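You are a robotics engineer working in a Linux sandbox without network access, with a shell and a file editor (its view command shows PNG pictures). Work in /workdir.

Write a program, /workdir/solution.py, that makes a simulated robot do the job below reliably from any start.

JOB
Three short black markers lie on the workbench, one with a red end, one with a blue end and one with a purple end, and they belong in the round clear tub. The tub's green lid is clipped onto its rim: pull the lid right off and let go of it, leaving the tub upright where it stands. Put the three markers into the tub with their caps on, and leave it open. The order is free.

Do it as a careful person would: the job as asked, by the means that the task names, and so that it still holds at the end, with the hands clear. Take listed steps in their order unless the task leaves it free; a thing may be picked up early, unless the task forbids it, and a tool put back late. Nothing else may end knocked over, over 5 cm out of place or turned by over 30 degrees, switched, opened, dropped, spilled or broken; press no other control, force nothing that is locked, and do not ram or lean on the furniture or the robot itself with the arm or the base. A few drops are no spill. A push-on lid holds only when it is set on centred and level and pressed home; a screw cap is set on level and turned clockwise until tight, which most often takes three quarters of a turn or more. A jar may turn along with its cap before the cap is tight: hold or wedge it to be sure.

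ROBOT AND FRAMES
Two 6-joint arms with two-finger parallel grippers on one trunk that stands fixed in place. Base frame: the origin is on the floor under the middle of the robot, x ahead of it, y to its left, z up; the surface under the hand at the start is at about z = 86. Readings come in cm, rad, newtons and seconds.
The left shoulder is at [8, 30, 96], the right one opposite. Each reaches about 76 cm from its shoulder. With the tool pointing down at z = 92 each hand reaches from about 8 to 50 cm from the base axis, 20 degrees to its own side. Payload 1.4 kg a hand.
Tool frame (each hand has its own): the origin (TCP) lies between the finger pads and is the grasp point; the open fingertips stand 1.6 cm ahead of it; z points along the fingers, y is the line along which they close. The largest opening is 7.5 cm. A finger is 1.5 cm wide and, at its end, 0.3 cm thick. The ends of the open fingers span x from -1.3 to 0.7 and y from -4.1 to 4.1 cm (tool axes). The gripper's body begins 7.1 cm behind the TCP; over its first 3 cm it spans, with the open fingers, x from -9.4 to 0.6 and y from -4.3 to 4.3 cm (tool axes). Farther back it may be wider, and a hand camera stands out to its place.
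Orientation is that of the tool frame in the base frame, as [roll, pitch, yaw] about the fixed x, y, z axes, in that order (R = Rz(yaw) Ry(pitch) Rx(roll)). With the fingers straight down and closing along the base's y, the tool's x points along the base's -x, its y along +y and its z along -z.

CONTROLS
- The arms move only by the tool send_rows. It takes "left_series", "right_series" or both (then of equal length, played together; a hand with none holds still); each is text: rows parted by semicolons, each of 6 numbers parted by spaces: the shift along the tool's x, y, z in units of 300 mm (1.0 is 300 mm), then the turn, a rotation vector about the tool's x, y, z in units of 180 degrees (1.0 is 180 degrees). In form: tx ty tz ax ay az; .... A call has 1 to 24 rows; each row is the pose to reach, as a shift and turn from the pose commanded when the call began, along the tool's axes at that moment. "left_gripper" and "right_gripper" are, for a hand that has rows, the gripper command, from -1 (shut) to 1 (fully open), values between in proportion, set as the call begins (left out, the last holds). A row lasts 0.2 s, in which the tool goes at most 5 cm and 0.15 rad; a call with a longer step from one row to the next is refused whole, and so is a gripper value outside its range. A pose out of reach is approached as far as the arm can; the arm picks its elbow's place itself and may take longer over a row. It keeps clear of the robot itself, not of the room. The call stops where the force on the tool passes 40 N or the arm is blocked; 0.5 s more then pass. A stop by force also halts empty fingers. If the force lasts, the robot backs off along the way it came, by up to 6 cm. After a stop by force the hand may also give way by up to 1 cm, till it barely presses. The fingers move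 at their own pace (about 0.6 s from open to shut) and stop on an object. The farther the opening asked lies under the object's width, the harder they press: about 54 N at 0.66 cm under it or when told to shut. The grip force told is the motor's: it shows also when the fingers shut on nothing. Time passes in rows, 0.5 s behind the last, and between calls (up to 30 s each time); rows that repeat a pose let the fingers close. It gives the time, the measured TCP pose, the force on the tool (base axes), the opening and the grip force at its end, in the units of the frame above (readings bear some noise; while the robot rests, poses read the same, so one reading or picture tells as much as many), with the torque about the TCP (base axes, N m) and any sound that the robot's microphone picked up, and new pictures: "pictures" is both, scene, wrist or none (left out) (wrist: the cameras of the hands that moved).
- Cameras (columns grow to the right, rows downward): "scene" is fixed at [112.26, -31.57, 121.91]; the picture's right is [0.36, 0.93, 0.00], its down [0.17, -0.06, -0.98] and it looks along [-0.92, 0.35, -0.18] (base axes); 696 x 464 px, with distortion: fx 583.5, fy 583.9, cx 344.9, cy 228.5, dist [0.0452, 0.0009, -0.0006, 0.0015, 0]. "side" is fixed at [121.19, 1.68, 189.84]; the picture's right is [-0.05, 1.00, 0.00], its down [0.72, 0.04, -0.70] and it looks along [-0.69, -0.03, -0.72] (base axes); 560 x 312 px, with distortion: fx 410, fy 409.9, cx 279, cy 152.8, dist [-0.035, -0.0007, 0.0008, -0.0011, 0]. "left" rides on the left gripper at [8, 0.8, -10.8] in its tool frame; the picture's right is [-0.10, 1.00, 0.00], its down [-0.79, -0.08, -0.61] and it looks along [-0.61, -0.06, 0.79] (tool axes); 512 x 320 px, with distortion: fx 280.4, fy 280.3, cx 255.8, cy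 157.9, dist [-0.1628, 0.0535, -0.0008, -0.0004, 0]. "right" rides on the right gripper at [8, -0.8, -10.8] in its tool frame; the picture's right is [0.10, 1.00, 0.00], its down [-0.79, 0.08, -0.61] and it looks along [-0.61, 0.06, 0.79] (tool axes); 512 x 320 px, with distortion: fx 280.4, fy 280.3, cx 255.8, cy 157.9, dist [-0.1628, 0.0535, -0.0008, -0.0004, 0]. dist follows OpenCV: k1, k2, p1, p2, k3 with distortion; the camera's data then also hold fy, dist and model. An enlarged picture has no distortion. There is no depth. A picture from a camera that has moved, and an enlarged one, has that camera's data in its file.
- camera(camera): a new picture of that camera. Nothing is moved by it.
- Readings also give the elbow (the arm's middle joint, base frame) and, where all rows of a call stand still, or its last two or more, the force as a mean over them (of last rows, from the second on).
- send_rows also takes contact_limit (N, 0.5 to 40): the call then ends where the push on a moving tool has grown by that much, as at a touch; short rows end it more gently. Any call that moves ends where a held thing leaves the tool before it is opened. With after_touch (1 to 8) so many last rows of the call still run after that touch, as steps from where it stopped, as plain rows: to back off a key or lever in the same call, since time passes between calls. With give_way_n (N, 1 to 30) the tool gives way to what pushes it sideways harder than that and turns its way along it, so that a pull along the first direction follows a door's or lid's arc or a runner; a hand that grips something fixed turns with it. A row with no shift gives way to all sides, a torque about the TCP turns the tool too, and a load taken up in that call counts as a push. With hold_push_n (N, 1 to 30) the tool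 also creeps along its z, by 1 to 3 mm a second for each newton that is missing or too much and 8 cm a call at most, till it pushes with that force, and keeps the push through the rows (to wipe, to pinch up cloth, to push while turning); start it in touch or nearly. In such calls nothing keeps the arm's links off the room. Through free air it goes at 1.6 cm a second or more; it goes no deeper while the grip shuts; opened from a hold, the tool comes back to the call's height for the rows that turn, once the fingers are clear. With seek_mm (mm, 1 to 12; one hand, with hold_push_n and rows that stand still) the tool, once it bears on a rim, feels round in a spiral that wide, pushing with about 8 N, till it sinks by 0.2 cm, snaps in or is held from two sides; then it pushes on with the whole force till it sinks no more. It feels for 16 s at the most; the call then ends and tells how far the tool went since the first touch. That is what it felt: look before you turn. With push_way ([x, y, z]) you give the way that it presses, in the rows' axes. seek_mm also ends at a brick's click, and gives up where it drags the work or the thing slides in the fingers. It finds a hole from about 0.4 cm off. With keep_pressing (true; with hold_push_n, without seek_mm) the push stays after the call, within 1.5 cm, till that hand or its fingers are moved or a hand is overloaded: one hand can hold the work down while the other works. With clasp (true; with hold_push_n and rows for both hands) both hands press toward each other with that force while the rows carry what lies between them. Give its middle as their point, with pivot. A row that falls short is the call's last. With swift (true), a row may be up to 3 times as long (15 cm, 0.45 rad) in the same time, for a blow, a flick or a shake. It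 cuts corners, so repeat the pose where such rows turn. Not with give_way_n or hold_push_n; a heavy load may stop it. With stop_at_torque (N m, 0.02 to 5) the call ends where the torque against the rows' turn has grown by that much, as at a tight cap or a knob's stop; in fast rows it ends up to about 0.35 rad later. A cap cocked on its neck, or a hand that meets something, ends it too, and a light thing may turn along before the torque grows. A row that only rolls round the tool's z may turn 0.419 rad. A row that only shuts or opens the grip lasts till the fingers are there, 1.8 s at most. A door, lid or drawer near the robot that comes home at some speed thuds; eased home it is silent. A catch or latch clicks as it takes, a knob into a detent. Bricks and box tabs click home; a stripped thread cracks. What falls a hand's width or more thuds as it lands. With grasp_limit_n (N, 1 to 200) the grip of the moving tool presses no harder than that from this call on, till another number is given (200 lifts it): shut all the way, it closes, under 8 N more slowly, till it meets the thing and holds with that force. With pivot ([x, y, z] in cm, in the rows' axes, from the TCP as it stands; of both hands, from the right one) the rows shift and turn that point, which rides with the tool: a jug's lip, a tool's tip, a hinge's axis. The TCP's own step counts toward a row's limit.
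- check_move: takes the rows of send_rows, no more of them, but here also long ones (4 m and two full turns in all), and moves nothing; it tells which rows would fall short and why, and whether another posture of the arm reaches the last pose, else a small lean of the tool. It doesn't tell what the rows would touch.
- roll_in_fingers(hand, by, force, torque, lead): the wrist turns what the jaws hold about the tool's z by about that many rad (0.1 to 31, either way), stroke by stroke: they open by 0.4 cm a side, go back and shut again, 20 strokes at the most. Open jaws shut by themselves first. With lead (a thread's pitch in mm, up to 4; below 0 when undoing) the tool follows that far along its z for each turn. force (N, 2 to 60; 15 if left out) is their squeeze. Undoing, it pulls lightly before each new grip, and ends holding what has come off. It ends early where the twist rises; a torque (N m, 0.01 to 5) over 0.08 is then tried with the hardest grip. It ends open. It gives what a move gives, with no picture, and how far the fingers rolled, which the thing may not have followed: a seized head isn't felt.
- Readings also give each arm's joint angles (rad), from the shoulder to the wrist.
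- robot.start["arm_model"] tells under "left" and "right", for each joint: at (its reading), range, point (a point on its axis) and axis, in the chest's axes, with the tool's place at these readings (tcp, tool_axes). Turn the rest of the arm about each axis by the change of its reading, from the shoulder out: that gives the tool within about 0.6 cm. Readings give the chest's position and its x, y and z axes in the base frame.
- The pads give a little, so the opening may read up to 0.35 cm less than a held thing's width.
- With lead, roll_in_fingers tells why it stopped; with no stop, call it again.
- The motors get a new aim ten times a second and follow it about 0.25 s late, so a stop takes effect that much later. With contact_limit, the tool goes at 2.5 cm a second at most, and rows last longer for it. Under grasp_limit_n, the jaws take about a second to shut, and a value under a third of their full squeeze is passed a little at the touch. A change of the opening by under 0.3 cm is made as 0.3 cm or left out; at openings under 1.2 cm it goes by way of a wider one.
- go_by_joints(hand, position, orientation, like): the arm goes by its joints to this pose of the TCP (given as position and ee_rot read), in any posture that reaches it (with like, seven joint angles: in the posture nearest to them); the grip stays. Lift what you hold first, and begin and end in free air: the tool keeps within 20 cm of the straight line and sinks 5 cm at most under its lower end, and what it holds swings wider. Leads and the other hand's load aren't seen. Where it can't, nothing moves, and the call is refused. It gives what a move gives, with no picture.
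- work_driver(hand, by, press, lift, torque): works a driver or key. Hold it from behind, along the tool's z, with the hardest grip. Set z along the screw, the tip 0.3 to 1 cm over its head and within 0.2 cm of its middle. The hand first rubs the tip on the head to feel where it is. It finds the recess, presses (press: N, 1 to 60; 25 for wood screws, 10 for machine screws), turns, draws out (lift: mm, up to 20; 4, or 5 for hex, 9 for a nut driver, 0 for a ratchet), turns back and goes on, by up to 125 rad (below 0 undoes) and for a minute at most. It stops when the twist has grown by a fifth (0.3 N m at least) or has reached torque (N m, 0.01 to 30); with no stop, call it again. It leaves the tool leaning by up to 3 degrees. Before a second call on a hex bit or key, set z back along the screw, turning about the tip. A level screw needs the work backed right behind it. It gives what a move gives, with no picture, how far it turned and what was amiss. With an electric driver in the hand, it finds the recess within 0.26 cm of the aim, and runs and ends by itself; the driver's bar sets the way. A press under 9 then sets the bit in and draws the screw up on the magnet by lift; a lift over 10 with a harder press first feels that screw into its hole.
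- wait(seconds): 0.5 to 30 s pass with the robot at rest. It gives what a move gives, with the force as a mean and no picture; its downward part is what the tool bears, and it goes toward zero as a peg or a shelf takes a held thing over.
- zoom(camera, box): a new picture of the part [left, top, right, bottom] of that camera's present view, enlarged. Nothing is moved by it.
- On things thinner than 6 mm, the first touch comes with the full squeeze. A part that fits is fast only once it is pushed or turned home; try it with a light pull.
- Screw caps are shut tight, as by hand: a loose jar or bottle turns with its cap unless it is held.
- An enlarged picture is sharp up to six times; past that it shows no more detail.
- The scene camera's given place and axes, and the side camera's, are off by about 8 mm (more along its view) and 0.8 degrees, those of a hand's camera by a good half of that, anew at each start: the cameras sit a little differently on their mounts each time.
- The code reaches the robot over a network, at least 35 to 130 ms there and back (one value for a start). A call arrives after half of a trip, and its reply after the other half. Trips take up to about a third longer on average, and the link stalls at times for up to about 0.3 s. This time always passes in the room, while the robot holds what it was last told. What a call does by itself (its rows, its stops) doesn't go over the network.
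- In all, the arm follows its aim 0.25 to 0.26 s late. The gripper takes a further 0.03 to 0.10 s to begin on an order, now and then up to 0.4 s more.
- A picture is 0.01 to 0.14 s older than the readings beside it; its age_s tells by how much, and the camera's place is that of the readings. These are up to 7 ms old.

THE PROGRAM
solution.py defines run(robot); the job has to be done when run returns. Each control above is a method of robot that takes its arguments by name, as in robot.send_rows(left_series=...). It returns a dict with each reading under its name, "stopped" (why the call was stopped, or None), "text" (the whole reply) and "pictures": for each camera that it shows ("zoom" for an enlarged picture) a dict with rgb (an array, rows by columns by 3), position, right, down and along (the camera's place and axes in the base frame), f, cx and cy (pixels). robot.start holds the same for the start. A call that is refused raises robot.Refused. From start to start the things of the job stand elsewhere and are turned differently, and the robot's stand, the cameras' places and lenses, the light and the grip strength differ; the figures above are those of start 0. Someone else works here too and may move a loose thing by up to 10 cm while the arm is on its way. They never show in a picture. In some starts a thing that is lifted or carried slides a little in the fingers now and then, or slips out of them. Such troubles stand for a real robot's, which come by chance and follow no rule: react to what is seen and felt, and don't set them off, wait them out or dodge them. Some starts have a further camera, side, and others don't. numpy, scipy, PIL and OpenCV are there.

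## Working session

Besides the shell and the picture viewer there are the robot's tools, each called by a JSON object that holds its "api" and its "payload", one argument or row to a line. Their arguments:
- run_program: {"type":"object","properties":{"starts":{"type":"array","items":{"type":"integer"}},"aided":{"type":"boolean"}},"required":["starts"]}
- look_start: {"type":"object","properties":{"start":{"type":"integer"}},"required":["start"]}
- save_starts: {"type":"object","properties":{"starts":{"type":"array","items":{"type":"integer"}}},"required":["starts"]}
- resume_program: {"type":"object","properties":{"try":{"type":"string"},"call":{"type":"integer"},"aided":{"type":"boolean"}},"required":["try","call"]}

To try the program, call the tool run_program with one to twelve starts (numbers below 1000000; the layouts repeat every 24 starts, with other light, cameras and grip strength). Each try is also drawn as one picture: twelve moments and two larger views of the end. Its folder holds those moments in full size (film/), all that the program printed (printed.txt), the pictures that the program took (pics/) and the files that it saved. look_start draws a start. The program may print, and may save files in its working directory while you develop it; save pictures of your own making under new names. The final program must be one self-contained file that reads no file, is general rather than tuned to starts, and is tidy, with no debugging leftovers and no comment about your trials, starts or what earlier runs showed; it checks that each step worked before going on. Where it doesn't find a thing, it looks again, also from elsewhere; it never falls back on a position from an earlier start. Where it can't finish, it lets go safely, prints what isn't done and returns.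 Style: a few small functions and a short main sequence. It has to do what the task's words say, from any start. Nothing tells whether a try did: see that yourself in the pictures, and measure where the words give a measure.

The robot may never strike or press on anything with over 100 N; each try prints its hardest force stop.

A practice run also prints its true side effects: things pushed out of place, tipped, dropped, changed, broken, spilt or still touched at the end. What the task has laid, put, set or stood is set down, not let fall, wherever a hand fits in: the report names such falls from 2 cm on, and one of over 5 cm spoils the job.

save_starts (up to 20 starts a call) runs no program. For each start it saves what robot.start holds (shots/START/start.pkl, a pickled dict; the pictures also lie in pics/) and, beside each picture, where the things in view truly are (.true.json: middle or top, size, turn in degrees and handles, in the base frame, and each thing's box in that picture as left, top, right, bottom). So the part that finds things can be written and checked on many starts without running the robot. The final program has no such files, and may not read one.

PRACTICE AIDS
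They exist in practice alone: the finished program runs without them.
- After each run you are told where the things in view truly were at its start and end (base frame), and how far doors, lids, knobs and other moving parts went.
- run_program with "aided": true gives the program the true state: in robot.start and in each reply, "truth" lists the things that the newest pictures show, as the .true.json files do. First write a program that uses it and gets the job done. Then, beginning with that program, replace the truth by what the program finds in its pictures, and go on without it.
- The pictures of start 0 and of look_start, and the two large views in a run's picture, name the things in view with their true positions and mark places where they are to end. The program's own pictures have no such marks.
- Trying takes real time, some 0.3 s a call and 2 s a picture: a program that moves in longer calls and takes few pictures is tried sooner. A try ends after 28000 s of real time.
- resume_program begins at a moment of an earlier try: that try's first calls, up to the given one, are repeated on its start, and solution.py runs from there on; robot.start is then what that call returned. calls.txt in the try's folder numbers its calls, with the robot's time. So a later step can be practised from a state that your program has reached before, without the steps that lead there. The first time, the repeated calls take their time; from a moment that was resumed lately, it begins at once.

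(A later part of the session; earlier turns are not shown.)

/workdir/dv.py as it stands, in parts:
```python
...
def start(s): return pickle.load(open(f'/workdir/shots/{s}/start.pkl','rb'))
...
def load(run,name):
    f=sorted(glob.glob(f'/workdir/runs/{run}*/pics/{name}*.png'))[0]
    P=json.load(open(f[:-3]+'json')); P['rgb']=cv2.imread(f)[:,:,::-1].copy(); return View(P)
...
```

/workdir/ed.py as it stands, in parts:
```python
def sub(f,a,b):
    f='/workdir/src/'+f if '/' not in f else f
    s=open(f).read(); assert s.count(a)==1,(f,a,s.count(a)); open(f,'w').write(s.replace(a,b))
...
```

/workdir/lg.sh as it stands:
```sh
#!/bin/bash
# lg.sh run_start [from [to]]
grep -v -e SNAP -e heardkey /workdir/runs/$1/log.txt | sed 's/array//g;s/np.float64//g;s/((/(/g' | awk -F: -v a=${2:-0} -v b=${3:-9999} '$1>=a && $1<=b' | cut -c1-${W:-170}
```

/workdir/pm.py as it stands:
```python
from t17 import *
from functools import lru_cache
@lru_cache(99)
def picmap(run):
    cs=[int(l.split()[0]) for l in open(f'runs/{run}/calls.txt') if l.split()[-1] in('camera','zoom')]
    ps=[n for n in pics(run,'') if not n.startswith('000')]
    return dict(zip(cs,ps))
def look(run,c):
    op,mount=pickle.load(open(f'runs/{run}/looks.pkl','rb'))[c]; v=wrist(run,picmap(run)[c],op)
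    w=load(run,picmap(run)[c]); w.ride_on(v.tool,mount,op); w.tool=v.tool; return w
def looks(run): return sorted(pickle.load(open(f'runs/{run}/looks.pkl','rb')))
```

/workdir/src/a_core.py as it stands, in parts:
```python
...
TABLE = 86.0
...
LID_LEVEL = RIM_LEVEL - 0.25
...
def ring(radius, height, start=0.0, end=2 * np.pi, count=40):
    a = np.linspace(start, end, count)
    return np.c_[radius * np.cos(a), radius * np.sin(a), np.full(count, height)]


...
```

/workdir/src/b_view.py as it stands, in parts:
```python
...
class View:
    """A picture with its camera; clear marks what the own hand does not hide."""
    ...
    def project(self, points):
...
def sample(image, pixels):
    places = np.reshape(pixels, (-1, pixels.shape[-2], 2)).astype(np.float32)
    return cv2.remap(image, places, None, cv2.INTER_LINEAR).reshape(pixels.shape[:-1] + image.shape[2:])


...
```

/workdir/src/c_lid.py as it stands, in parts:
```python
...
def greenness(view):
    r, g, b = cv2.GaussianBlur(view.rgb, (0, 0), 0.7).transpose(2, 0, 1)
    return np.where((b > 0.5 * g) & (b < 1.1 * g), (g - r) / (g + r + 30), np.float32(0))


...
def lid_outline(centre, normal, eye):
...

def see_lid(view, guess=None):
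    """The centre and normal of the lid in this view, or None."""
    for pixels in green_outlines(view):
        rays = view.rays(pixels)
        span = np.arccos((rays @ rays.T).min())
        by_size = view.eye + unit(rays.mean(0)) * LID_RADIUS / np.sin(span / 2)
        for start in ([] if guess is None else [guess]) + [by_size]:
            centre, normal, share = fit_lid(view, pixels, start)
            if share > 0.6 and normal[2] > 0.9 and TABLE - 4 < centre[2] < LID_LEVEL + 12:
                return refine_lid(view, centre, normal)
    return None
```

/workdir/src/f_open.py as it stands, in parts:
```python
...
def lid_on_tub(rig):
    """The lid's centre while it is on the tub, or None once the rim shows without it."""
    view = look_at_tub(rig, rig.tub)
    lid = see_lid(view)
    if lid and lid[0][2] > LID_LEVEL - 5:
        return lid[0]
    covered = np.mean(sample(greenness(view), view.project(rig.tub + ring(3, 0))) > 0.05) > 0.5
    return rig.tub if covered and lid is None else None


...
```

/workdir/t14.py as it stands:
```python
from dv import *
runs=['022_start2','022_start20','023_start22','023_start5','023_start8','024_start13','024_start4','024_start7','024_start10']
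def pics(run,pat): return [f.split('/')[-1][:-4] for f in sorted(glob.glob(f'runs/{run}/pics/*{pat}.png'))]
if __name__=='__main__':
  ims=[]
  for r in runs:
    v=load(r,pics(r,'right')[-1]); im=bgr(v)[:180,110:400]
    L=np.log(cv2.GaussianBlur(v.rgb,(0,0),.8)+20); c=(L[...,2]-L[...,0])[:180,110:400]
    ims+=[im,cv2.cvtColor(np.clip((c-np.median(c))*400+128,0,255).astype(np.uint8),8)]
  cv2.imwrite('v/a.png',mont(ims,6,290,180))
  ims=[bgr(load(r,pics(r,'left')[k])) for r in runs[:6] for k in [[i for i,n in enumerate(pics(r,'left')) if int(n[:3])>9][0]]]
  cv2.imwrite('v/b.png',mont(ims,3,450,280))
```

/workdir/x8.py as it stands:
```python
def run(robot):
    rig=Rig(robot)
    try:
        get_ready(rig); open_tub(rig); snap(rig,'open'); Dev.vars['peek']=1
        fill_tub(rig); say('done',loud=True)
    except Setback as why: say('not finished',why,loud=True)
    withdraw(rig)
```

```bash
cd /workdir && ./lg.sh 036_start16 56 80 | cut -c1-200
```

```text
56: see ([54.3 -15.3 95.8]) ([4 -2]))
58: m[0 0 0]|r[49 -21.9 96.6] a[51 16 3] f[-5 1 1] o3.1|tub[54.1 -15.3 91.5]t0|lid[54.0 -15.2 96.8]t0
59: m[0 0 -0.1]|r[50.2 -20.4 96.7] a[51 15 2] f[-4 0 1] o3.1|tub[54.1 -15.3 91.5]t0|lid[54.0 -15.2 96.8]t0
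60: m[-0 0.1 0 ]|r[50.8 -20 97.5] a[51 16 3] f[1 0 -3] o3.1|tub[54.5 -14.8 91.5]t0|lid[54.5 -14.7 96.8]t0
61: m[-0.1 -0.1 0.1]|r[51.3 -19.4 98.7] a[51 16 3] f[-0 0 -2] o3.1|tub[55.0 -14.1 91.5]t0|lid[55.1 -14.1 97.2]t6
62: grip right 0.99 28.4
63: m[-0.1 0.1 0.3]|r[51.6 -19.7 102.2] a[51 16 3] f[-0 1 -2] o1.0|tub[55.0 -14.1 91.5]t0|lid[55.5 -14.0 101.2]t12
64: m[-0.3 -1.5 -0.6]|r[42.1 -43.5 102.9] a[51 15 2] f[-2 5 -1] o1.0|tub[55.0 -14.1 91.5]t0|lid[45.2 -37.9 100.1]t14
65: m[0.3 -0 -0.1]|r[41.5 -44.9 95.1] a[30 31 -0] f[2 -2 -1] o1.0|tub[55.0 -14.1 91.5]t0|lid[46.1 -42.0 91.3]t28
67: STOP stopped in row 3 (right hand): the held thing left the tool; the comma
67: setback: stopped in row 3 (right hand): the held thing left the tool
68: m[-0.1 0 -0.1]|r[38.2 -47.1 90 ] a[29 32 -1] f[1 2 -1] o0.0|tub[55.0 -14.1 91.5]t0|lid[47.1 -41.6 86.5]t0
69: m[0.4 0 0.2]|r[37.8 -47.1 102.2] a[29 32 -0] f[1 1 -2] o0.0|tub[55.0 -14.1 91.5]t0|lid[47.1 -41.6 86.5]t0
70: m[-0.7 0 -0.4]|r[31.7 -32 103.4] a[2 71 0] f[2 -1 2] o0.0|tub[55.0 -14.1 91.5]t0|lid[47.1 -41.6 86.5]t0
71: m[0.2 0 0.1]|r[42.5 -18.9 106.8] a[17 71 0] f[-4 -2 -5] o0.0|tub[55.0 -14.1 91.5]t0|lid[47.1 -41.6 86.5]t0
72: see None
73: m[-0.2 0 -0 ]|r[42.8 -18.9 106.9] a[17 70 -0] f[4 1 2] o0.0|tub[55.0 -14.1 91.5]t0|lid[47.1 -41.6 86.5]t0
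74: see_tub ([54.8 -14.1 95.7]) 'true' ([55 -14.1 97 ]))
75: m[-0.1 -0.1 -0.4]|r[31.1 -5.9 107.4] a[16 66 0] f[2 1 0] o0.0|tub[55.0 -14.1 91.5]t0|lid[47.1 -41.6 86.5]t0
76: see_markers [([57.8 -0.2 84 ]) -1 ([58.3 1 86.9])) ([52.9 -6 83 ]) -2 ([52.3 -5 86.9])) ([53.3 7.9 83 ]) -3 ([52.3 8 86.9]))]
76: choose_grasp ([57.8 -0.2 84 ]) ('right' -1 52 10 0))
77: m[0.2 -0.2 -0 ]|r[49.1 -1.6 102.5] a[8 52 -0] f[-3 -2 -2] o0.0|tub[55.0 -14.1 91.5]t0|lid[47.1 -41.6 86.5]t0
78: m[-0.2 0 -0.5]|r[49.5 -1.8 92 ] a[9 51 0] f[2 2 2] o5.5|tub[55.0 -14.1 91.5]t0|lid[47.1 -41.6 86.5]t0
79: see_markers [([52.7 -5.9 85.2]) -1 ([52.3 -5 86.9])) ([59.6 0.6 84.8]) -2 ([58.3 1 86.9])) ([52.8 7.9 85.5]) -5 ([52.3 8 86.9]))]
```

```bash
cd /workdir && cat > /tmp/p.py <<'EOF'
import sys; sys.path.insert(0,'/workdir')
from ed import sub, between
sub('src/c_lid.py','''def see_lid(view, guess=None):''','''def could_be_lid(view, centre, normal):
    """Whether a lid at this place would be over the bench, about level and green all over."""
    outline = view.project(lid_outline(centre, normal, view.eye))
    inside = np.vstack([s * outline + (1 - s) * outline.mean(0) for s in (0.15, 0.35, 0.55, 0.75)])
    green = sample(greenness(view), inside)[sample(view.clear, inside) > 0.9]
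    return (normal[2] > 0.9 and np.all(np.abs(centre - [50, -10, TABLE + 9]) < [30, 50, 13])
            and len(green) > 30 and np.all(np.percentile(green, [15, 50]) > [0.03, 0.09]))


def see_lid(view, guess=None):''')
sub('src/c_lid.py','''if share > 0.6 and normal[2] > 0.9 and TABLE - 4 < centre[2] < LID_LEVEL + 12:''','''if share > 0.6 and could_be_lid(view, centre, normal):''')
sub('src/f_open.py','''    if lid and lid[0][2] > LID_LEVEL - 5:
        return lid[0]
    covered = np.mean(sample(greenness(view), view.project(rig.tub + ring(3, 0))) > 0.05) > 0.5
    return rig.tub if covered and lid is None else None''','''    if lid and lid[0][2] > LID_LEVEL - 5 and np.linalg.norm(lid[0] - rig.tub) < 14:
        return lid[0]
    covered = np.mean(sample(greenness(view), view.project(rig.tub + ring(3, 0))) > 0.09) > 0.5
    return rig.tub if covered and lid is None else None''')
EOF
cat ed.py; python /tmp/p.py; head -20 t15.py; ls shots | tr '\n' ' '
```

```text
def sub(f,a,b):
    f='/workdir/src/'+f if '/' not in f else f
    s=open(f).read(); assert s.count(a)==1,(f,a,s.count(a)); open(f,'w').write(s.replace(a,b))
def between(f,a,b,new):
    f='/workdir/src/'+f if '/' not in f else f
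    s=open(f).read(); i=s.index(a); j=s.index(b,i) if b else len(s); open(f,'w').write(s[:i]+new+s[j:])
from t14 import *
import re,sys
def truetub(r):
    l=[l for l in open(f'runs/{r}/log.txt') if '|tub[' in l][-1]
    return np.array([float(x) for x in re.search(r'\|tub\[(.*?)\]',l)[1].split()])
def wrist(r,n,op=1.7):
    v=load(r,n); hand=n.split('_')[1]
    # tool pose from camera
    s=1 if hand=='left' else -1
    A=np.array([[-0.10*s,1,0],[-0.79,-0.08*s,-0.61],[-0.61,-0.06*s,0.79]]); u,_,w=np.linalg.svd(A); A=u@w
    R=v.axes.T@A; p=v.eye-R@np.array([8,0.8*s,-10.8]); v.ride_on((p,R),STILL,op); v.tool=(p,R); return v
if __name__=='__main__':
  ims=[];k=int(sys.argv[1])
  for r in runs:
    v=wrist(r,pics(r,'right')[k]); T=truetub(r); g=np.r_[T[:2],96.9]
    t=time.time(); b,s=see_tub(v,g+[3,-4,0],12); print(r,b[:3]-g,np.degrees(b[3:]),round(s,2),round(time.time()-t,2))
    im=bgr(v); dots(im,v,tub_edges(v.eye,b[None])[:,:,::2]); ims.append(im[:230,70:440])
  cv2.imwrite('v/a.png',mont(ims,3,500,310))
0 1 10 11 12 13 14 15 16 17 18 19 2 20 21 22 23 3 4 5 6 7 8 9 
```

```bash
cd /workdir && head -8 t14.py; grep -n "def load" -A8 *.py | head -30; cat mk.py; cat > t35.py <<'EOF'
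from pm import *
import glob,os,json
from multiprocessing import Pool
old=pickle.load(open('t34.pkl','rb'))
def one(x):
    v=look(x[0],x[1]); L=see_lid(v); return x,L
def shot(a):
    s,cam=a
    st=pickle.load(open(f'shots/{s}/start.pkl','rb'))
    if cam not in st['pictures']: return None
    L=see_lid(View(st['pictures'][cam])); return s,cam,None if L is None else L[0].round(1)
if __name__=='__main__':
    P=Pool(2)
    for x,L in P.map(one,[x for x in old if x[2] is not None],8):
        if (L is None) != (x[4][2]<0.95): print('DIFF',x[0],x[1],x[2].round(1),np.round(x[4],2),L)
    print([r for r in P.map(shot,[(s,c) for s in range(24) for c in('scene','side')]) if r and r[2] is None])
EOF
python mk.py && time OMP_NUM_THREADS=1 python t35.py
```

```text
from dv import *
runs=['022_start2','022_start20','023_start22','023_start5','023_start8','024_start13','024_start4','024_start7','024_start10']
def pics(run,pat): return [f.split('/')[-1][:-4] for f in sorted(glob.glob(f'runs/{run}/pics/*{pat}.png'))]
if __name__=='__main__':
  ims=[]
  for r in runs:
    v=load(r,pics(r,'right')[-1]); im=bgr(v)[:180,110:400]
    L=np.log(cv2.GaussianBlur(v.rgb,(0,0),.8)+20); c=(L[...,2]-L[...,0])[:180,110:400]
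dev.py:4:def load(run,name):
dev.py-5-    f=glob.glob(f'/workdir/runs/{run}*/pics/{name}*.png')[0]
dev.py-6-    P={k:(np.array(v) if isinstance(v,list) else v) for k,v in json.load(open(f[:-3]+'json')).items()}
dev.py-7-    P['rgb']=cv2.imread(f)[:,:,::-1].copy(); return P
--
dv.py:11:def load(run,name):
dv.py-12-    f=sorted(glob.glob(f'/workdir/runs/{run}*/pics/{name}*.png'))[0]
dv.py-13-    P=json.load(open(f[:-3]+'json')); P['rgb']=cv2.imread(f)[:,:,::-1].copy(); return View(P)
dv.py-14-def scatter(sets,xr,yr,title,W=230,H=190):
dv.py-15-    im=np.full((H,W,3),255,np.uint8); px=lambda x,y:(int((np.clip(x,-xr,xr)/xr*.48+.5)*W),int((.5-np.clip(y,-yr,yr)/yr*.48)*H))
dv.py-16-    for v in np.arange(-yr,yr+1,10): cv2.line(im,px(-xr,v),px(xr,v),(220,220,220) if v else (120,120,120))
dv.py-17-    cv2.line(im,px(0,-yr),px(0,yr),(120,120,120))
dv.py-18-    for (X,Y),c in zip(sets,((255,0,0),(0,0,255),(0,150,0))):
dv.py-19-        for x,y in zip(X,Y): cv2.circle(im,px(x,y),2,c,-1)
"mk.py [exp.py [run call]]"
import sys,glob,pickle,base64
s=''.join(open(f).read() for f in sorted(glob.glob('/workdir/src/*.py')))
if len(sys.argv)>1:
    s+=open('/workdir/harness.py').read()
    if len(sys.argv)>2 and sys.argv[2][0]=='S':
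        st=pickle.load(open(f'/workdir/shots/{sys.argv[2][1:]}/start.pkl','rb')); sn=dict(arm_model=st['arm_model'],cams=list(st['pictures']),calls=int(sys.argv[3]))
        s+=f'SNAP={base64.b64encode(pickle.dumps(sn))!r}\n'
    elif len(sys.argv)>2:
        sn=pickle.load(open(glob.glob(f'/workdir/runs/{sys.argv[2]}*/snaps.pkl')[0],'rb'))[int(sys.argv[3])]
        s+=f'SNAP={base64.b64encode(pickle.dumps(sn))!r}\n'
    s+=open(sys.argv[1]).read()
open('/workdir/solution.py','w').write(s.rstrip()+'\n')
DIFF 033_start11 12 [ 80.4 -19.3  83.4] [0.74 1.   1.   0.31] None
DIFF 033_start11 21 [ 50.2 -22.7  96.6] [1.   1.   0.92 0.25] (array([ 50.21, -22.68,  96.61]), array([-0.03,  0.02,  1.  ]))
DIFF 033_start14 21 [ 52.6 -14.4  96.2] [1.   1.   0.9  0.24] (array([ 52.61, -14.41,  96.22]), array([0.01, 0.01, 1.  ]))
DIFF 033_start14 76 [ 47.9 -34.8  82.5] [ 0. nan nan nan] None
DIFF 033_start14 78 [ 47.2 -34.5  82.8] [ 0. nan nan nan] None
DIFF 033_start15 12 [ 53.8 -10.5  93.7] [0.02 1.   1.   0.29] None
DIFF 033_start15 24 [ 52.9 -11.1  96.2] [1.   1.   0.88 0.22] (array([ 52.94, -11.12,  96.23]), array([ 0.02, -0.  ,  1.  ]))
DIFF 033_start21 21 [ 53.2 -16.2  96.4] [1.   1.   0.67 0.21] (array([ 53.19, -16.16,  96.35]), array([0.01, 0.02, 1.  ]))
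DIFF 033_start21 53 [ 53.5 -16.3  96. ] [1.   1.   0.85 0.21] (array([ 53.45, -16.26,  95.98]), array([0.03, 0.03, 1.  ]))
DIFF 033_start3 251 [ 57.4  31.3 102.8] [1.   0.54 0.   0.05] (array([ 55.98, -42.33,  81.64]), array([-0.04, -0.03,  1.  ]))
DIFF 033_start3 302 [ 56.   30.9 103.2] [1.   0.5  0.   0.04] (array([ 56.43, -42.94,  81.3 ]), array([-0.05, -0.02,  1.  ]))
DIFF 033_start3 360 [ 59.7  32.  102. ] [1.   0.6  0.   0.05] (array([ 56.03, -42.39,  81.62]), array([-0.04, -0.03,  1.  ]))
DIFF 036_start1 105 [ 48.9 -34.2  82. ] [ 0. nan nan nan] None
DIFF 036_start1 140 [ 48.6 -34.2  82.1] [ 0. nan nan nan] None
DIFF 036_start12 25 [ 46.6 -22.9  97.3] [1.   0.99 0.79 0.15] (array([ 46.62, -22.92,  97.26]), array([-0.01,  0.01,  1.  ]))
DIFF 036_start14 21 [ 52.6 -14.4  96.2] [1.   1.   0.88 0.24] (array([ 52.64, -14.36,  96.21]), array([0.01, 0.01, 1.  ]))
DIFF 036_start14 73 [ 47.5 -34.6  83.2] [ 0. nan nan nan] None
DIFF 036_start14 75 [ 46.6 -34.2  84.1] [ 0. nan nan nan] None
DIFF 036_start14 216 [ 47.6 -34.7  82.6] [ 0. nan nan nan] None
DIFF 036_start3 17 [86.4  5.9 83.5] [0.45 1.   1.   0.3 ] None
[(13, 'side', None)]
real	1m48.326s
user	3m31.245s
sys	0m1.059s
```

```bash
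cd /workdir && python mk.py
```

```text
(no output)
```

{"api": "run_program", "payload": {
  "starts": [18,23]
}}

```text
start 18: the program ran to its end; ended at 350 s after 189 calls; force stops 0; side effects: none; picture: runs/037_start18/film.png
truly, at the start (base frame, cm): parts tub middle [49.1, -14.3, 91.5], turned -125.0 degrees; mini marker middle [52.3, 0.0, 86.9], turned -90.0 degrees; mini marker middle [58.3, 6.0, 86.9], turned -90.0 degrees; mini marker middle [52.3, 13.0, 86.9], turned -90.0 degrees; marker cap middle [49.3, 13.0, 86.9], turned -90.0 degrees; parts tub lid middle [49.1, -14.3, 96.7], turned -125.0 degrees; marker cap middle [55.3, 6.0, 86.9], turned -90.0 degrees; marker cap middle [49.3, 0.0, 86.9], turned -90.0 degrees; thick printed peg middle [70.5, -29.5, 87.5], turned -90.0 degrees; printed peg middle [72.0, -24.5, 87.5], turned -90.0 degrees; printed hook middle [73.1, -36.6, 86.4], turned -140.0 degrees; model kit runner middle [76.0, 21.0, 86.3], turned -84.0 degrees; model wheel middle [74.7, 18.3, 86.3], turned -84.0 degrees; model gear middle [77.5, 24.2, 86.3], turned -84.0 degrees; index card middle [73.0, -11.5, 86.1], turned -94.0 degrees; printed roller middle [77.8, 41.4, 89.5], turned -90.0 degrees
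truly, at the end (base frame, cm): parts tub middle [49.7, -12.9, 91.5], turned -130.0 degrees; mini marker middle [49.9, -11.6, 87.2], turned -81.0 degrees; mini marker middle [50.1, -14.4, 87.3], turned 90.0 degrees; mini marker middle [50.0, -13.0, 88.2], turned -64.0 degrees; parts tub lid middle [46.7, -32.7, 86.5], turned -165.0 degrees; marker cap middle [47.1, -13.2, 88.6], turned -64.0 degrees; marker cap middle [47.1, -14.4, 87.3], turned 90.0 degrees; marker cap middle [46.9, -12.0, 87.2], turned -81.0 degrees; thick printed peg middle [70.5, -29.5, 87.5], turned -90.0 degrees
truly, parts that move: bench scale tare button slides from 0 (shut) to 2 (open) mm: -0 at the start, -0 to -0 on the way, -0 at the end; bent steel tab turns from -20 (shut) to 70 (open) degrees: 40 at the start, 40 to 40 on the way, 40 at the end
setback: the marker is not where it was
done

start 23: the program ran to its end; ended at 303 s after 181 calls; force stops 0; side effects: none; picture: runs/037_start23/film.png
truly, at the start (base frame, cm): parts tub middle [48.4, -21.9, 91.5], turned -22.0 degrees; mini marker middle [42.3, 0.0, 86.9], turned -90.0 degrees; mini marker middle [48.3, 6.0, 86.9], turned -90.0 degrees; mini marker middle [42.3, 13.0, 86.9], turned -90.0 degrees; marker cap middle [39.3, 13.0, 86.9], turned -90.0 degrees; parts tub lid middle [48.4, -21.9, 96.7], turned -22.0 degrees; marker cap middle [45.3, 6.0, 86.9], turned -90.0 degrees; model gear middle [67.5, 24.2, 86.3], turned -84.0 degrees; model kit runner middle [66.0, 21.0, 86.3], turned -84.0 degrees; model wheel middle [64.7, 18.3, 86.3], turned -84.0 degrees; thick printed peg middle [60.5, -29.5, 87.5], turned -90.0 degrees; printed roller middle [67.8, 41.4, 89.5], turned -90.0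 degrees; marker cap middle [39.3, 0.0, 86.9], turned -90.0 degrees; printed peg middle [62.0, -24.5, 87.5], turned -90.0 degrees; slotted bracket middle [68.2, 49.5, 88.2], slid to 0.0 (shut -0.5, open 0.5); big socket screw middle [67.8, 52.0, 88.8], turned to 0.0 degrees (shut 0.0, open 200.0)
truly, at the end (base frame, cm): parts tub middle [49.3, -20.4, 91.5], turned -18.0 degrees; mini marker middle [50.0, -21.4, 87.2], turned -77.0 degrees; mini marker middle [49.5, -19.7, 87.3], turned 103.0 degrees; mini marker middle [49.4, -18.8, 88.7], turned 100.0 degrees; parts tub lid middle [44.1, -40.1, 86.5], turned -38.0 degrees; marker cap middle [47.1, -22.0, 87.2], turned -77.0 degrees; marker cap middle [46.5, -19.2, 88.6], turned 100.0 degrees; marker cap middle [46.6, -20.4, 87.3], turned 103.0 degrees; thick printed peg middle [60.5, -29.5, 87.5], turned -90.0 degrees; printed peg middle [62.0, -24.5, 87.5], turned -90.0 degrees; printed hook middle [63.1, -36.6, 86.4], turned -140.0 degrees; split pin middle [66.0, 41.4, 89.6], turned -90.0 degrees; bent steel tab middle [67.2, 37.0, 88.7], turned to 40.0 degrees (shut -20.0, open 70.0); model kit runner middle [66.0, 21.0, 86.3], turned -84.0 degrees; model gear middle [67.5, 24.2, 86.3], turned -84.0 degrees; printed roller middle [67.8, 41.4, 89.5], turned -90.0 degrees
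truly, parts that move: slotted bracket slides from -5 (shut) to 5 (open) mm: 0 at the start, 0 to 0 on the way, 0 at the end; big socket screw turns from 0 (shut) to 200 (open) degrees: 0 at the start, 0 to 0 on the way, 0 at the end; bent steel tab turns from -20 (shut) to 70 (open) degrees: 40 at the start, 40 to 40 on the way, 40 at the end; bench scale tare button slides from 0 (shut) to 2 (open) mm: -0 at the start, -0 to -0 on the way, -0 at the end
done
```

View /workdir/runs/037_start18/film.png

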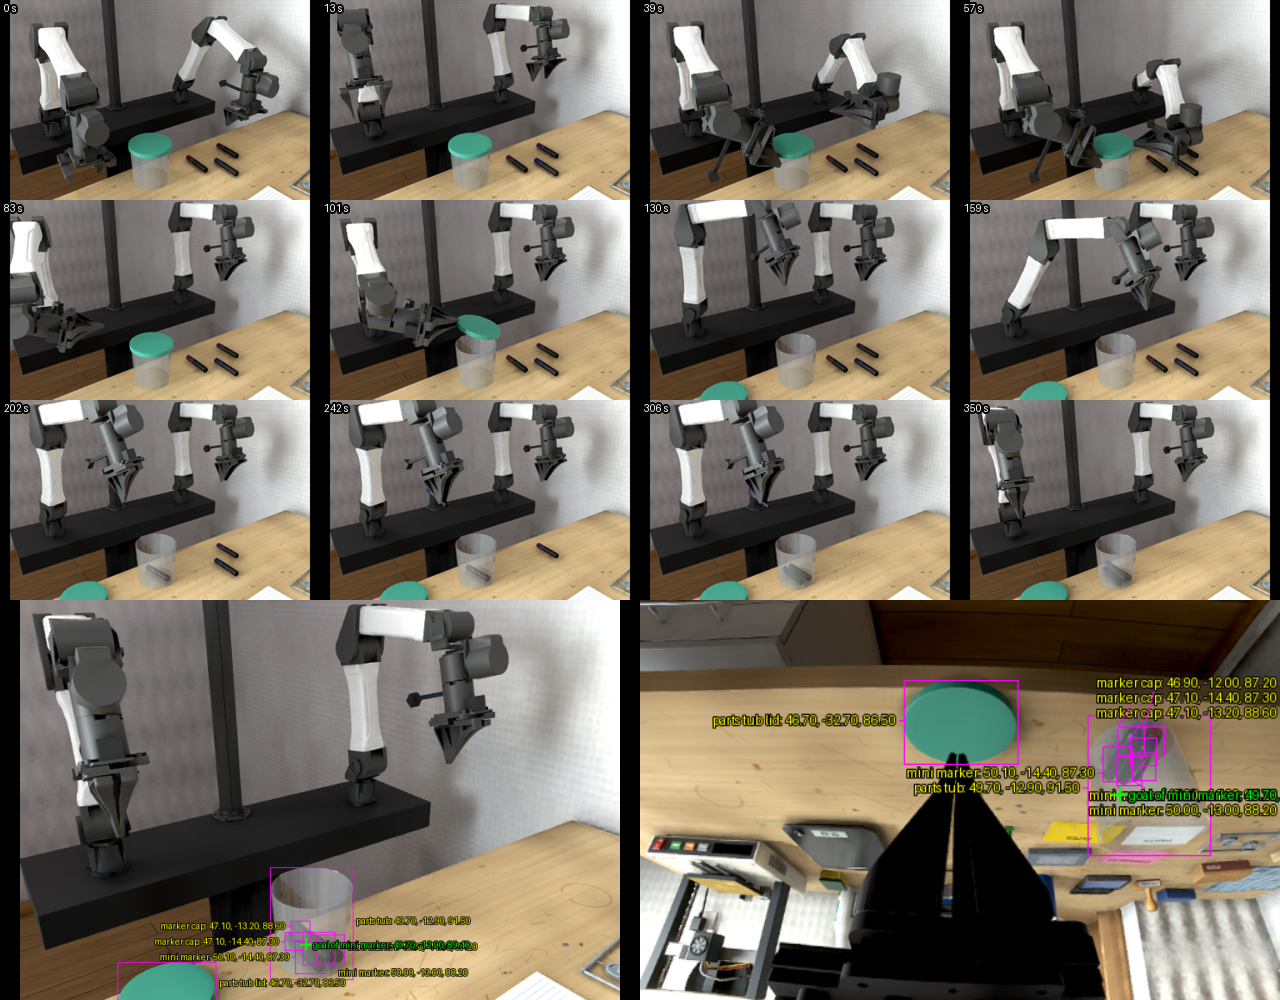

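```bash
cd /workdir && cp solution.py fallback_037.py && python mk.py x8.py
```

```text
(no output)
```

{"api": "run_program", "payload": {
  "starts": [3,24,50,76,101,127,152,181],
  "aided": true
}}

```text
start 3: the program ran to its end; ended at 558 s after 303 calls; force stops 0; side effects: none; picture: runs/038_start3/film.png
truly, at the start (base frame, cm): parts tub middle [59.6, -9.5, 91.5], turned -7.0 degrees; mini marker middle [52.3, 0.0, 86.9], turned -90.0 degrees; mini marker middle [58.3, 6.0, 86.9], turned -90.0 degrees; mini marker middle [52.3, 13.0, 86.9], turned -90.0 degrees; marker cap middle [49.3, 13.0, 86.9], turned -90.0 degrees; marker cap middle [55.3, 6.0, 86.9], turned -90.0 degrees; parts tub lid middle [59.6, -9.5, 96.7], turned -7.0 degrees; thick printed peg middle [70.5, -29.5, 87.5], turned -90.0 degrees; marker cap middle [49.3, 0.0, 86.9], turned -90.0 degrees; printed peg middle [72.0, -24.5, 87.5], turned -90.0 degrees; printed hook middle [73.1, -36.6, 86.4], turned -140.0 degrees; model kit runner middle [76.0, 21.0, 86.3], turned -84.0 degrees; model wheel middle [74.7, 18.3, 86.3], turned -84.0 degrees; model gear middle [77.5, 24.2, 86.3], turned -84.0 degrees; index card middle [73.0, -11.5, 86.1], turned -94.0 degrees; printed roller middle [77.8, 41.4, 89.5], turned -90.0 degrees
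truly, at the end (base frame, cm): parts tub middle [60.6, -8.9, 91.5], turned -6.0 degrees; mini marker middle [57.9, -10.3, 90.9], turned -96.0 degrees; mini marker middle [61.3, -7.6, 88.9], turned -97.0 degrees; mini marker middle [60.9, -8.4, 87.3], turned 7.0 degrees; parts tub lid middle [50.3, -37.9, 86.5], turned -29.0 degrees; marker cap middle [59.0, -10.3, 88.1], turned -96.0 degrees; marker cap middle [58.5, -7.1, 89.7], turned -97.0 degrees; marker cap middle [61.2, -11.4, 87.3], turned 7.0 degrees; thick printed peg middle [70.5, -29.5, 87.5], turned -90.0 degrees; printed peg middle [72.0, -24.5, 87.5], turned -90.0 degrees
truly, parts that move: bent steel tab turns from -20 (shut) to 70 (open) degrees: 40 at the start, 40 to 40 on the way, 40 at the end
153: setback: the marker is not where it was
240: setback: the marker is not where it was
302: done

start 24: the program ran to its end; ended at 410 s after 210 calls; force stops 0; side effects: none; picture: runs/038_start24/film.png
truly, at the start (base frame, cm): parts tub middle [50.1, -11.9, 91.5], turned 95.0 degrees; mini marker middle [47.3, 0.0, 86.9], turned -90.0 degrees; mini marker middle [53.3, 6.0, 86.9], turned -90.0 degrees; mini marker middle [47.3, 13.0, 86.9], turned -90.0 degrees; marker cap middle [44.3, 13.0, 86.9], turned -90.0 degrees; parts tub lid middle [50.1, -11.9, 96.7], turned 95.0 degrees; thick printed peg middle [65.5, -29.5, 87.5], turned -90.0 degrees; marker cap middle [50.3, 6.0, 86.9], turned -90.0 degrees; printed peg middle [67.0, -24.5, 87.5], turned -90.0 degrees; printed hook middle [68.1, -36.6, 86.4], turned -140.0 degrees; marker cap middle [44.3, 0.0, 86.9], turned -90.0 degrees; model kit runner middle [71.0, 21.0, 86.3], turned -84.0 degrees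; index card middle [68.0, -11.5, 86.1], turned -94.0 degrees; printed hook middle [75.1, -27.9, 86.4], turned -65.0 degrees; printed test cube middle [76.0, -38.5, 87.0], turned -75.0 degrees; index card middle [68.5, 3.5, 86.1], turned -87.0 degrees
truly, at the end (base frame, cm): parts tub middle [50.9, -11.0, 91.5], turned 92.0 degrees; mini marker middle [51.0, -9.6, 87.2], turned 101.0 degrees; mini marker middle [51.7, -12.3, 87.2], turned -72.0 degrees; mini marker middle [50.8, -11.1, 88.1], turned -75.0 degrees; parts tub lid middle [45.2, -29.4, 86.5], turned 67.0 degrees; marker cap middle [48.9, -13.2, 87.2], turned -72.0 degrees; marker cap middle [47.9, -11.8, 87.8], turned -75.0 degrees; marker cap middle [48.1, -10.1, 87.2], turned 101.0 degrees; thick printed peg middle [65.5, -29.5, 87.5], turned -90.0 degrees; printed peg middle [67.0, -24.5, 87.5], turned -90.0 degrees; printed hook middle [68.1, -36.6, 86.4], turned -140.0 degrees; bent steel tab middle [72.2, 37.0, 88.7], turned to 40.0 degrees (shut -20.0, open 70.0); model kit runner middle [71.0, 21.0, 86.3], turned -84.0 degrees; model gear middle [72.5, 24.2, 86.3], turned -84.0 degrees; printed roller middle [72.8, 41.4, 89.5], turned -90.0 degrees; model wheel middle [69.7, 18.3, 86.3], turned -84.0 degrees
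truly, parts that move: bent steel tab turns from -20 (shut) to 70 (open) degrees: 40 at the start, 40 to 40 on the way, 40 at the end; bench scale tare button slides from 0 (shut) to 2 (open) mm: -0 at the start, -0 to -0 on the way, -0 at the end
104: setback: the marker is not where it was
114: setback: the marker is not where it was
160: setback: the marker is not where it was
209: done

start 50: the program ran to its end; ended at 274 s after 158 calls; force stops 0; side effects: tub tipped; tub was pushed out of place; picture: runs/038_start50/film.png
truly, at the start (base frame, cm): parts tub middle [45.0, -25.4, 91.5], turned 134.0 degrees; mini marker middle [42.3, 0.0, 86.9], turned -90.0 degrees; mini marker middle [48.3, 6.0, 86.9], turned -90.0 degrees; mini marker middle [42.3, 13.0, 86.9], turned -90.0 degrees; marker cap middle [39.3, 13.0, 86.9], turned -90.0 degrees; parts tub lid middle [45.0, -25.4, 96.7], turned 134.0 degrees; marker cap middle [45.3, 6.0, 86.9], turned -90.0 degrees; thick printed peg middle [60.5, -29.5, 87.5], turned -90.0 degrees; printed hook middle [63.1, -36.6, 86.4], turned -140.0 degrees; model gear middle [67.5, 24.2, 86.3], turned -84.0 degrees; model kit runner middle [66.0, 21.0, 86.3], turned -84.0 degrees; bent steel tab middle [67.2, 37.0, 88.7], turned to 40.0 degrees (shut -20.0, open 70.0); model wheel middle [64.7, 18.3, 86.3], turned -84.0 degrees; printed peg middle [62.0, -24.5, 87.5], turned -90.0 degrees; printed roller middle [67.8, 41.4, 89.5], turned -90.0 degrees; marker cap middle [39.3, 0.0, 86.9], turned -90.0 degrees
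truly, at the end (base frame, cm): parts tub middle [45.1, -23.4, 91.3], turned 169.0 degrees; mini marker middle [42.3, 0.0, 86.9], turned -90.0 degrees; mini marker middle [48.3, 6.0, 86.9], turned -90.0 degrees; mini marker middle [42.3, 13.0, 86.9], turned -90.0 degrees; marker cap middle [39.3, 0.0, 86.9], turned -90.0 degrees; parts tub lid middle [45.9, -18.0, 91.8], turned 168.0 degrees; marker cap middle [39.3, 13.0, 86.9], turned -90.0 degrees; marker cap middle [45.3, 6.0, 86.9], turned -90.0 degrees; thick printed peg middle [60.5, -29.5, 87.5], turned -90.0 degrees; printed peg middle [62.0, -24.5, 87.5], turned -90.0 degrees; printed hook middle [63.1, -36.6, 86.4], turned -140.0 degrees; index card middle [63.0, -11.5, 86.1], turned -94.0 degrees; printed hook middle [70.1, -27.9, 86.4], turned -65.0 degrees; printed test cube middle [71.0, -38.5, 87.0], turned -75.0 degrees; bench scale tare button middle [62.9, -60.5, 87.9], slid to -0.0 (shut 0.0, open 0.2); index card middle [63.5, 3.5, 86.1], turned -87.0 degrees
truly, parts that move: bent steel tab turns from -20 (shut) to 70 (open) degrees: 40 at the start, 40 to 40 on the way, 40 at the end; bench scale tare button slides from 0 (shut) to 2 (open) mm: -0 at the start, -0 to -0 on the way, -0 at the end
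50: setback: out of the right hand's reach
62: setback: the left camera does not show the lid
73: setback: the left camera does not show the lid
87: setback: the left camera does not show the lid
102: setback: the left camera does not show the lid
112: setback: the left camera does not show the lid
146: setback: the right camera does not show the lid
152: not finished the lid is still on the tub

start 76: the program ran to its end; ended at 502 s after 288 calls; force stops 0; side effects: none; picture: runs/038_start76/film.png
truly, at the start (base frame, cm): parts tub middle [46.2, -25.0, 91.5], turned 2.0 degrees; mini marker middle [47.3, 0.0, 86.9], turned -90.0 degrees; mini marker middle [53.3, 6.0, 86.9], turned -90.0 degrees; mini marker middle [47.3, 13.0, 86.9], turned -90.0 degrees; marker cap middle [44.3, 13.0, 86.9], turned -90.0 degrees; parts tub lid middle [46.2, -25.0, 96.7], turned 2.0 degrees; marker cap middle [50.3, 6.0, 86.9], turned -90.0 degrees; marker cap middle [44.3, 0.0, 86.9], turned -90.0 degrees; model kit runner middle [71.0, 21.0, 86.3], turned -84.0 degrees; model gear middle [72.5, 24.2, 86.3], turned -84.0 degrees; model wheel middle [69.7, 18.3, 86.3], turned -84.0 degrees; thick printed peg middle [65.5, -29.5, 87.5], turned -90.0 degrees; printed peg middle [67.0, -24.5, 87.5], turned -90.0 degrees; printed hook middle [68.1, -36.6, 86.4], turned -140.0 degrees; index card middle [68.5, 3.5, 86.1], turned -87.0 degrees; index card middle [68.0, -11.5, 86.1], turned -94.0 degrees
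truly, at the end (base frame, cm): parts tub middle [49.2, -23.9, 91.5], turned -6.0 degrees; mini marker middle [49.5, -22.5, 87.3], turned -89.0 degrees; mini marker middle [50.0, -23.9, 88.2], turned -89.0 degrees; mini marker middle [49.5, -25.3, 87.2], turned 87.0 degrees; marker cap middle [46.5, -25.2, 87.2], turned 87.0 degrees; marker cap middle [47.0, -23.9, 88.4], turned -89.0 degrees; parts tub lid middle [45.6, -43.0, 86.5], turned -30.0 degrees; marker cap middle [46.5, -22.6, 87.3], turned -89.0 degrees; thick printed peg middle [65.5, -29.5, 87.5], turned -90.0 degrees; printed peg middle [67.0, -24.5, 87.5], turned -90.0 degrees; printed hook middle [68.1, -36.6, 86.4], turned -140.0 degrees; bent steel tab middle [72.2, 37.0, 88.7], turned to 40.0 degrees (shut -20.0, open 70.0); model kit runner middle [71.0, 21.0, 86.3], turned -84.0 degrees
truly, parts that move: bent steel tab turns from -20 (shut) to 70 (open) degrees: 40 at the start, 40 to 40 on the way, 40 at the end; bench scale tare button slides from 0 (shut) to 2 (open) mm: -0 at the start, -0 to -0 on the way, -0 at the end
28: setback: the left camera does not show the lid
55: setback: the left camera does not show the lid
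286: done

start 101: the program ran to its end; ended at 465 s after 277 calls; force stops 0; side effects: none; picture: runs/038_start101/film.png
truly, at the start (base frame, cm): parts tub middle [56.7, -11.8, 91.5], turned -57.0 degrees; mini marker middle [52.3, 0.0, 86.9], turned -90.0 degrees; mini marker middle [58.3, 6.0, 86.9], turned -90.0 degrees; mini marker middle [52.3, 13.0, 86.9], turned -90.0 degrees; marker cap middle [49.3, 13.0, 86.9], turned -90.0 degrees; parts tub lid middle [56.7, -11.8, 96.7], turned -57.0 degrees; marker cap middle [55.3, 6.0, 86.9], turned -90.0 degrees; thick printed peg middle [70.5, -29.5, 87.5], turned -90.0 degrees; marker cap middle [49.3, 0.0, 86.9], turned -90.0 degrees; printed peg middle [72.0, -24.5, 87.5], turned -90.0 degrees; model kit runner middle [76.0, 21.0, 86.3], turned -84.0 degrees; model wheel middle [74.7, 18.3, 86.3], turned -84.0 degrees; model gear middle [77.5, 24.2, 86.3], turned -84.0 degrees; index card middle [73.0, -11.5, 86.1], turned -94.0 degrees; printed roller middle [77.8, 41.4, 89.5], turned -90.0 degrees; printed hook middle [80.1, -27.9, 86.4], turned -65.0 degrees
truly, at the end (base frame, cm): parts tub middle [58.5, -10.6, 91.5], turned -48.0 degrees; mini marker middle [59.4, -11.8, 87.2], turned 116.0 degrees; mini marker middle [57.9, -9.2, 88.3], turned 121.0 degrees; mini marker middle [58.4, -10.4, 87.2], turned -64.0 degrees; parts tub lid middle [50.1, -39.4, 86.5], turned -69.0 degrees; marker cap middle [55.4, -10.8, 88.8], turned 121.0 degrees; marker cap middle [56.8, -13.1, 87.2], turned 116.0 degrees; marker cap middle [55.7, -11.7, 87.2], turned -64.0 degrees; thick printed peg middle [70.5, -29.5, 87.5], turned -90.0 degrees; printed peg middle [72.0, -24.5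, 87.5], turned -90.0 degrees
truly, parts that move: bench scale tare button slides from 0 (shut) to 2 (open) mm: -0 at the start, -0 to -0 on the way, -0 at the end; bent steel tab turns from -20 (shut) to 70 (open) degrees: 40 at the start, 40 to 40 on the way, 40 at the end
275: done

start 127: the program ran to its end; ended at 366 s after 225 calls; force stops 0; side effects: none; picture: runs/038_start127/film.png
truly, at the start (base frame, cm): parts tub middle [57.0, -20.2, 91.5], turned -86.0 degrees; mini marker middle [47.3, -5.0, 86.9], turned -90.0 degrees; mini marker middle [53.3, 1.0, 86.9], turned -90.0 degrees; mini marker middle [47.3, 8.0, 86.9], turned -90.0 degrees; parts tub lid middle [57.0, -20.2, 96.7], turned -86.0 degrees; marker cap middle [44.3, 8.0, 86.9], turned -90.0 degrees; marker cap middle [44.3, -5.0, 86.9], turned -90.0 degrees; thick printed peg middle [65.5, -34.5, 87.5], turned -90.0 degrees; printed peg middle [67.0, -29.5, 87.5], turned -90.0 degrees; printed hook middle [68.1, -41.6, 86.4], turned -140.0 degrees; marker cap middle [50.3, 1.0, 86.9], turned -90.0 degrees; index card middle [68.0, -16.5, 86.1], turned -94.0 degrees; model gear middle [72.5, 19.2, 86.3], turned -84.0 degrees; model kit runner middle [71.0, 16.0, 86.3], turned -84.0 degrees; model wheel middle [69.7, 13.3, 86.3], turned -84.0 degrees; printed hook middle [75.1, -32.9, 86.4], turned -65.0 degrees
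truly, at the end (base frame, cm): parts tub middle [58.3, -19.8, 91.5], turned -82.0 degrees; mini marker middle [58.8, -18.3, 87.2], turned -93.0 degrees; mini marker middle [58.3, -19.7, 88.5], turned -52.0 degrees; mini marker middle [59.6, -20.7, 88.2], turned 105.0 degrees; parts tub lid middle [50.1, -46.8, 86.5], turned -99.0 degrees; marker cap middle [56.1, -21.6, 87.6], turned -52.0 degrees; marker cap middle [57.5, -22.7, 87.6], turned 105.0 degrees; marker cap middle [55.8, -18.2, 87.2], turned -93.0 degrees; thick printed peg middle [65.5, -34.5, 87.5], turned -90.0 degrees; printed peg middle [67.0, -29.5, 87.5], turned -90.0 degrees; printed hook middle [68.1, -41.6, 86.4], turned -140.0 degrees; index card middle [68.0, -16.5, 86.1], turned -94.0 degrees; bent steel tab middle [72.2, 32.0, 88.7], turned to 40.0 degrees (shut -20.0, open 70.0); printed roller middle [72.8, 36.4, 89.5], turned -90.0 degrees
truly, parts that move: bent steel tab turns from -20 (shut) to 70 (open) degrees: 40 at the start, 40 to 40 on the way, 40 at the end; bench scale tare button slides from 0 (shut) to 2 (open) mm: -0 at the start, -0 to -0 on the way, -0 at the end; small socket screw turns from 0 (shut) to 200 (open) degrees: 0 at the start, 0 to 0 on the way, 0 at the end
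118: setback: the open tub was not found
224: done

start 152: the program ran to its end; ended at 346 s after 194 calls; force stops 0; side effects: none; picture: runs/038_start152/film.png
truly, at the start (base frame, cm): parts tub middle [52.9, -16.5, 91.5], turned 172.0 degrees; mini marker middle [47.3, 0.0, 86.9], turned -90.0 degrees; mini marker middle [53.3, 6.0, 86.9], turned -90.0 degrees; mini marker middle [47.3, 13.0, 86.9], turned -90.0 degrees; marker cap middle [44.3, 13.0, 86.9], turned -90.0 degrees; parts tub lid middle [52.9, -16.5, 96.7], turned 172.0 degrees; thick printed peg middle [65.5, -29.5, 87.5], turned -90.0 degrees; marker cap middle [50.3, 6.0, 86.9], turned -90.0 degrees; printed peg middle [67.0, -24.5, 87.5], turned -90.0 degrees; printed hook middle [68.1, -36.6, 86.4], turned -140.0 degrees; marker cap middle [44.3, 0.0, 86.9], turned -90.0 degrees; model kit runner middle [71.0, 21.0, 86.3], turned -84.0 degrees; index card middle [68.0, -11.5, 86.1], turned -94.0 degrees; printed hook middle [75.1, -27.9, 86.4], turned -65.0 degrees; printed test cube middle [76.0, -38.5, 87.0], turned -75.0 degrees; index card middle [68.5, 3.5, 86.1], turned -87.0 degrees
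truly, at the end (base frame, cm): parts tub middle [55.2, -15.1, 91.5], turned 173.0 degrees; mini marker middle [55.8, -16.3, 87.2], turned -82.0 degrees; mini marker middle [55.2, -13.4, 89.8], turned 165.0 degrees; mini marker middle [55.6, -14.3, 88.4], turned -6.0 degrees; parts tub lid middle [41.6, -42.2, 86.5], turned 178.0 degrees; marker cap middle [52.8, -16.7, 87.2], turned -82.0 degrees; marker cap middle [52.4, -14.2, 89.2], turned 165.0 degrees; marker cap middle [55.7, -17.1, 89.3], turned -6.0 degrees; thick printed peg middle [65.5, -29.5, 87.5], turned -90.0 degrees; printed peg middle [67.0, -24.5, 87.5], turned -90.0 degrees; printed hook middle [68.1, -36.6, 86.4], turned -140.0 degrees; bent steel tab middle [72.2, 37.0, 88.7], turned to 40.0 degrees (shut -20.0, open 70.0); model kit runner middle [71.0, 21.0, 86.3], turned -84.0 degrees
truly, parts that move: bent steel tab turns from -20 (shut) to 70 (open) degrees: 40 at the start, 40 to 40 on the way, 40 at the end; bench scale tare button slides from 0 (shut) to 2 (open) mm: -0 at the start, -0 to -0 on the way, -0 at the end
66: setback: stopped in row 16 (right hand): the held thing left the tool
112: setback: the marker is not where it was
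193: done

start 181: the program ran to its end; ended at 321 s after 188 calls; force stops 0; side effects: none; picture: runs/038_start181/film.png
truly, at the start (base frame, cm): parts tub middle [47.4, -21.8, 91.5], turned 62.0 degrees; mini marker middle [52.3, -5.0, 86.9], turned -90.0 degrees; mini marker middle [58.3, 1.0, 86.9], turned -90.0 degrees; mini marker middle [52.3, 8.0, 86.9], turned -90.0 degrees; parts tub lid middle [47.4, -21.8, 96.7], turned 62.0 degrees; marker cap middle [49.3, 8.0, 86.9], turned -90.0 degrees; marker cap middle [49.3, -5.0, 86.9], turned -90.0 degrees; marker cap middle [55.3, 1.0, 86.9], turned -90.0 degrees; printed roller middle [77.8, 36.4, 89.5], turned -90.0 degrees; model gear middle [77.5, 19.2, 86.3], turned -84.0 degrees; model kit runner middle [76.0, 16.0, 86.3], turned -84.0 degrees; model wheel middle [74.7, 13.3, 86.3], turned -84.0 degrees; thick printed peg middle [70.5, -34.5, 87.5], turned -90.0 degrees; slotted bracket middle [78.2, 44.5, 88.2], slid to 0.0 (shut -0.5, open 0.5); printed peg middle [72.0, -29.5, 87.5], turned -90.0 degrees; big socket screw middle [77.8, 47.0, 88.8], turned to 0.0 degrees (shut 0.0, open 200.0)
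truly, at the end (base frame, cm): parts tub middle [48.0, -20.7, 91.5], turned 68.0 degrees; mini marker middle [48.9, -21.7, 87.2], turned -64.0 degrees; mini marker middle [47.9, -20.7, 88.3], turned -69.0 degrees; mini marker middle [48.1, -19.2, 87.3], turned 101.0 degrees; marker cap middle [45.2, -21.7, 87.8], turned -69.0 degrees; marker cap middle [46.2, -23.0, 87.2], turned -64.0 degrees; marker cap middle [45.2, -19.8, 87.3], turned 101.0 degrees; parts tub lid middle [46.4, -41.0, 86.5], turned 37.0 degrees; thick printed peg middle [70.5, -34.5, 87.5], turned -90.0 degrees; printed peg middle [72.0, -29.5, 87.5], turned -90.0 degrees
truly, parts that move: slotted bracket slides from -5 (shut) to 5 (open) mm: 0 at the start, 0 to 0 on the way, 0 at the end; big socket screw turns from 0 (shut) to 200 (open) degrees: 0 at the start, 0 to 0 on the way, 0 at the end; bench scale tare button slides from 0 (shut) to 2 (open) mm: -0 at the start, -0 to -0 on the way, -0 at the end; bent steel tab turns from -20 (shut) to 70 (open) degrees: 40 at the start, 40 to 40 on the way, 40 at the end
186: done
```

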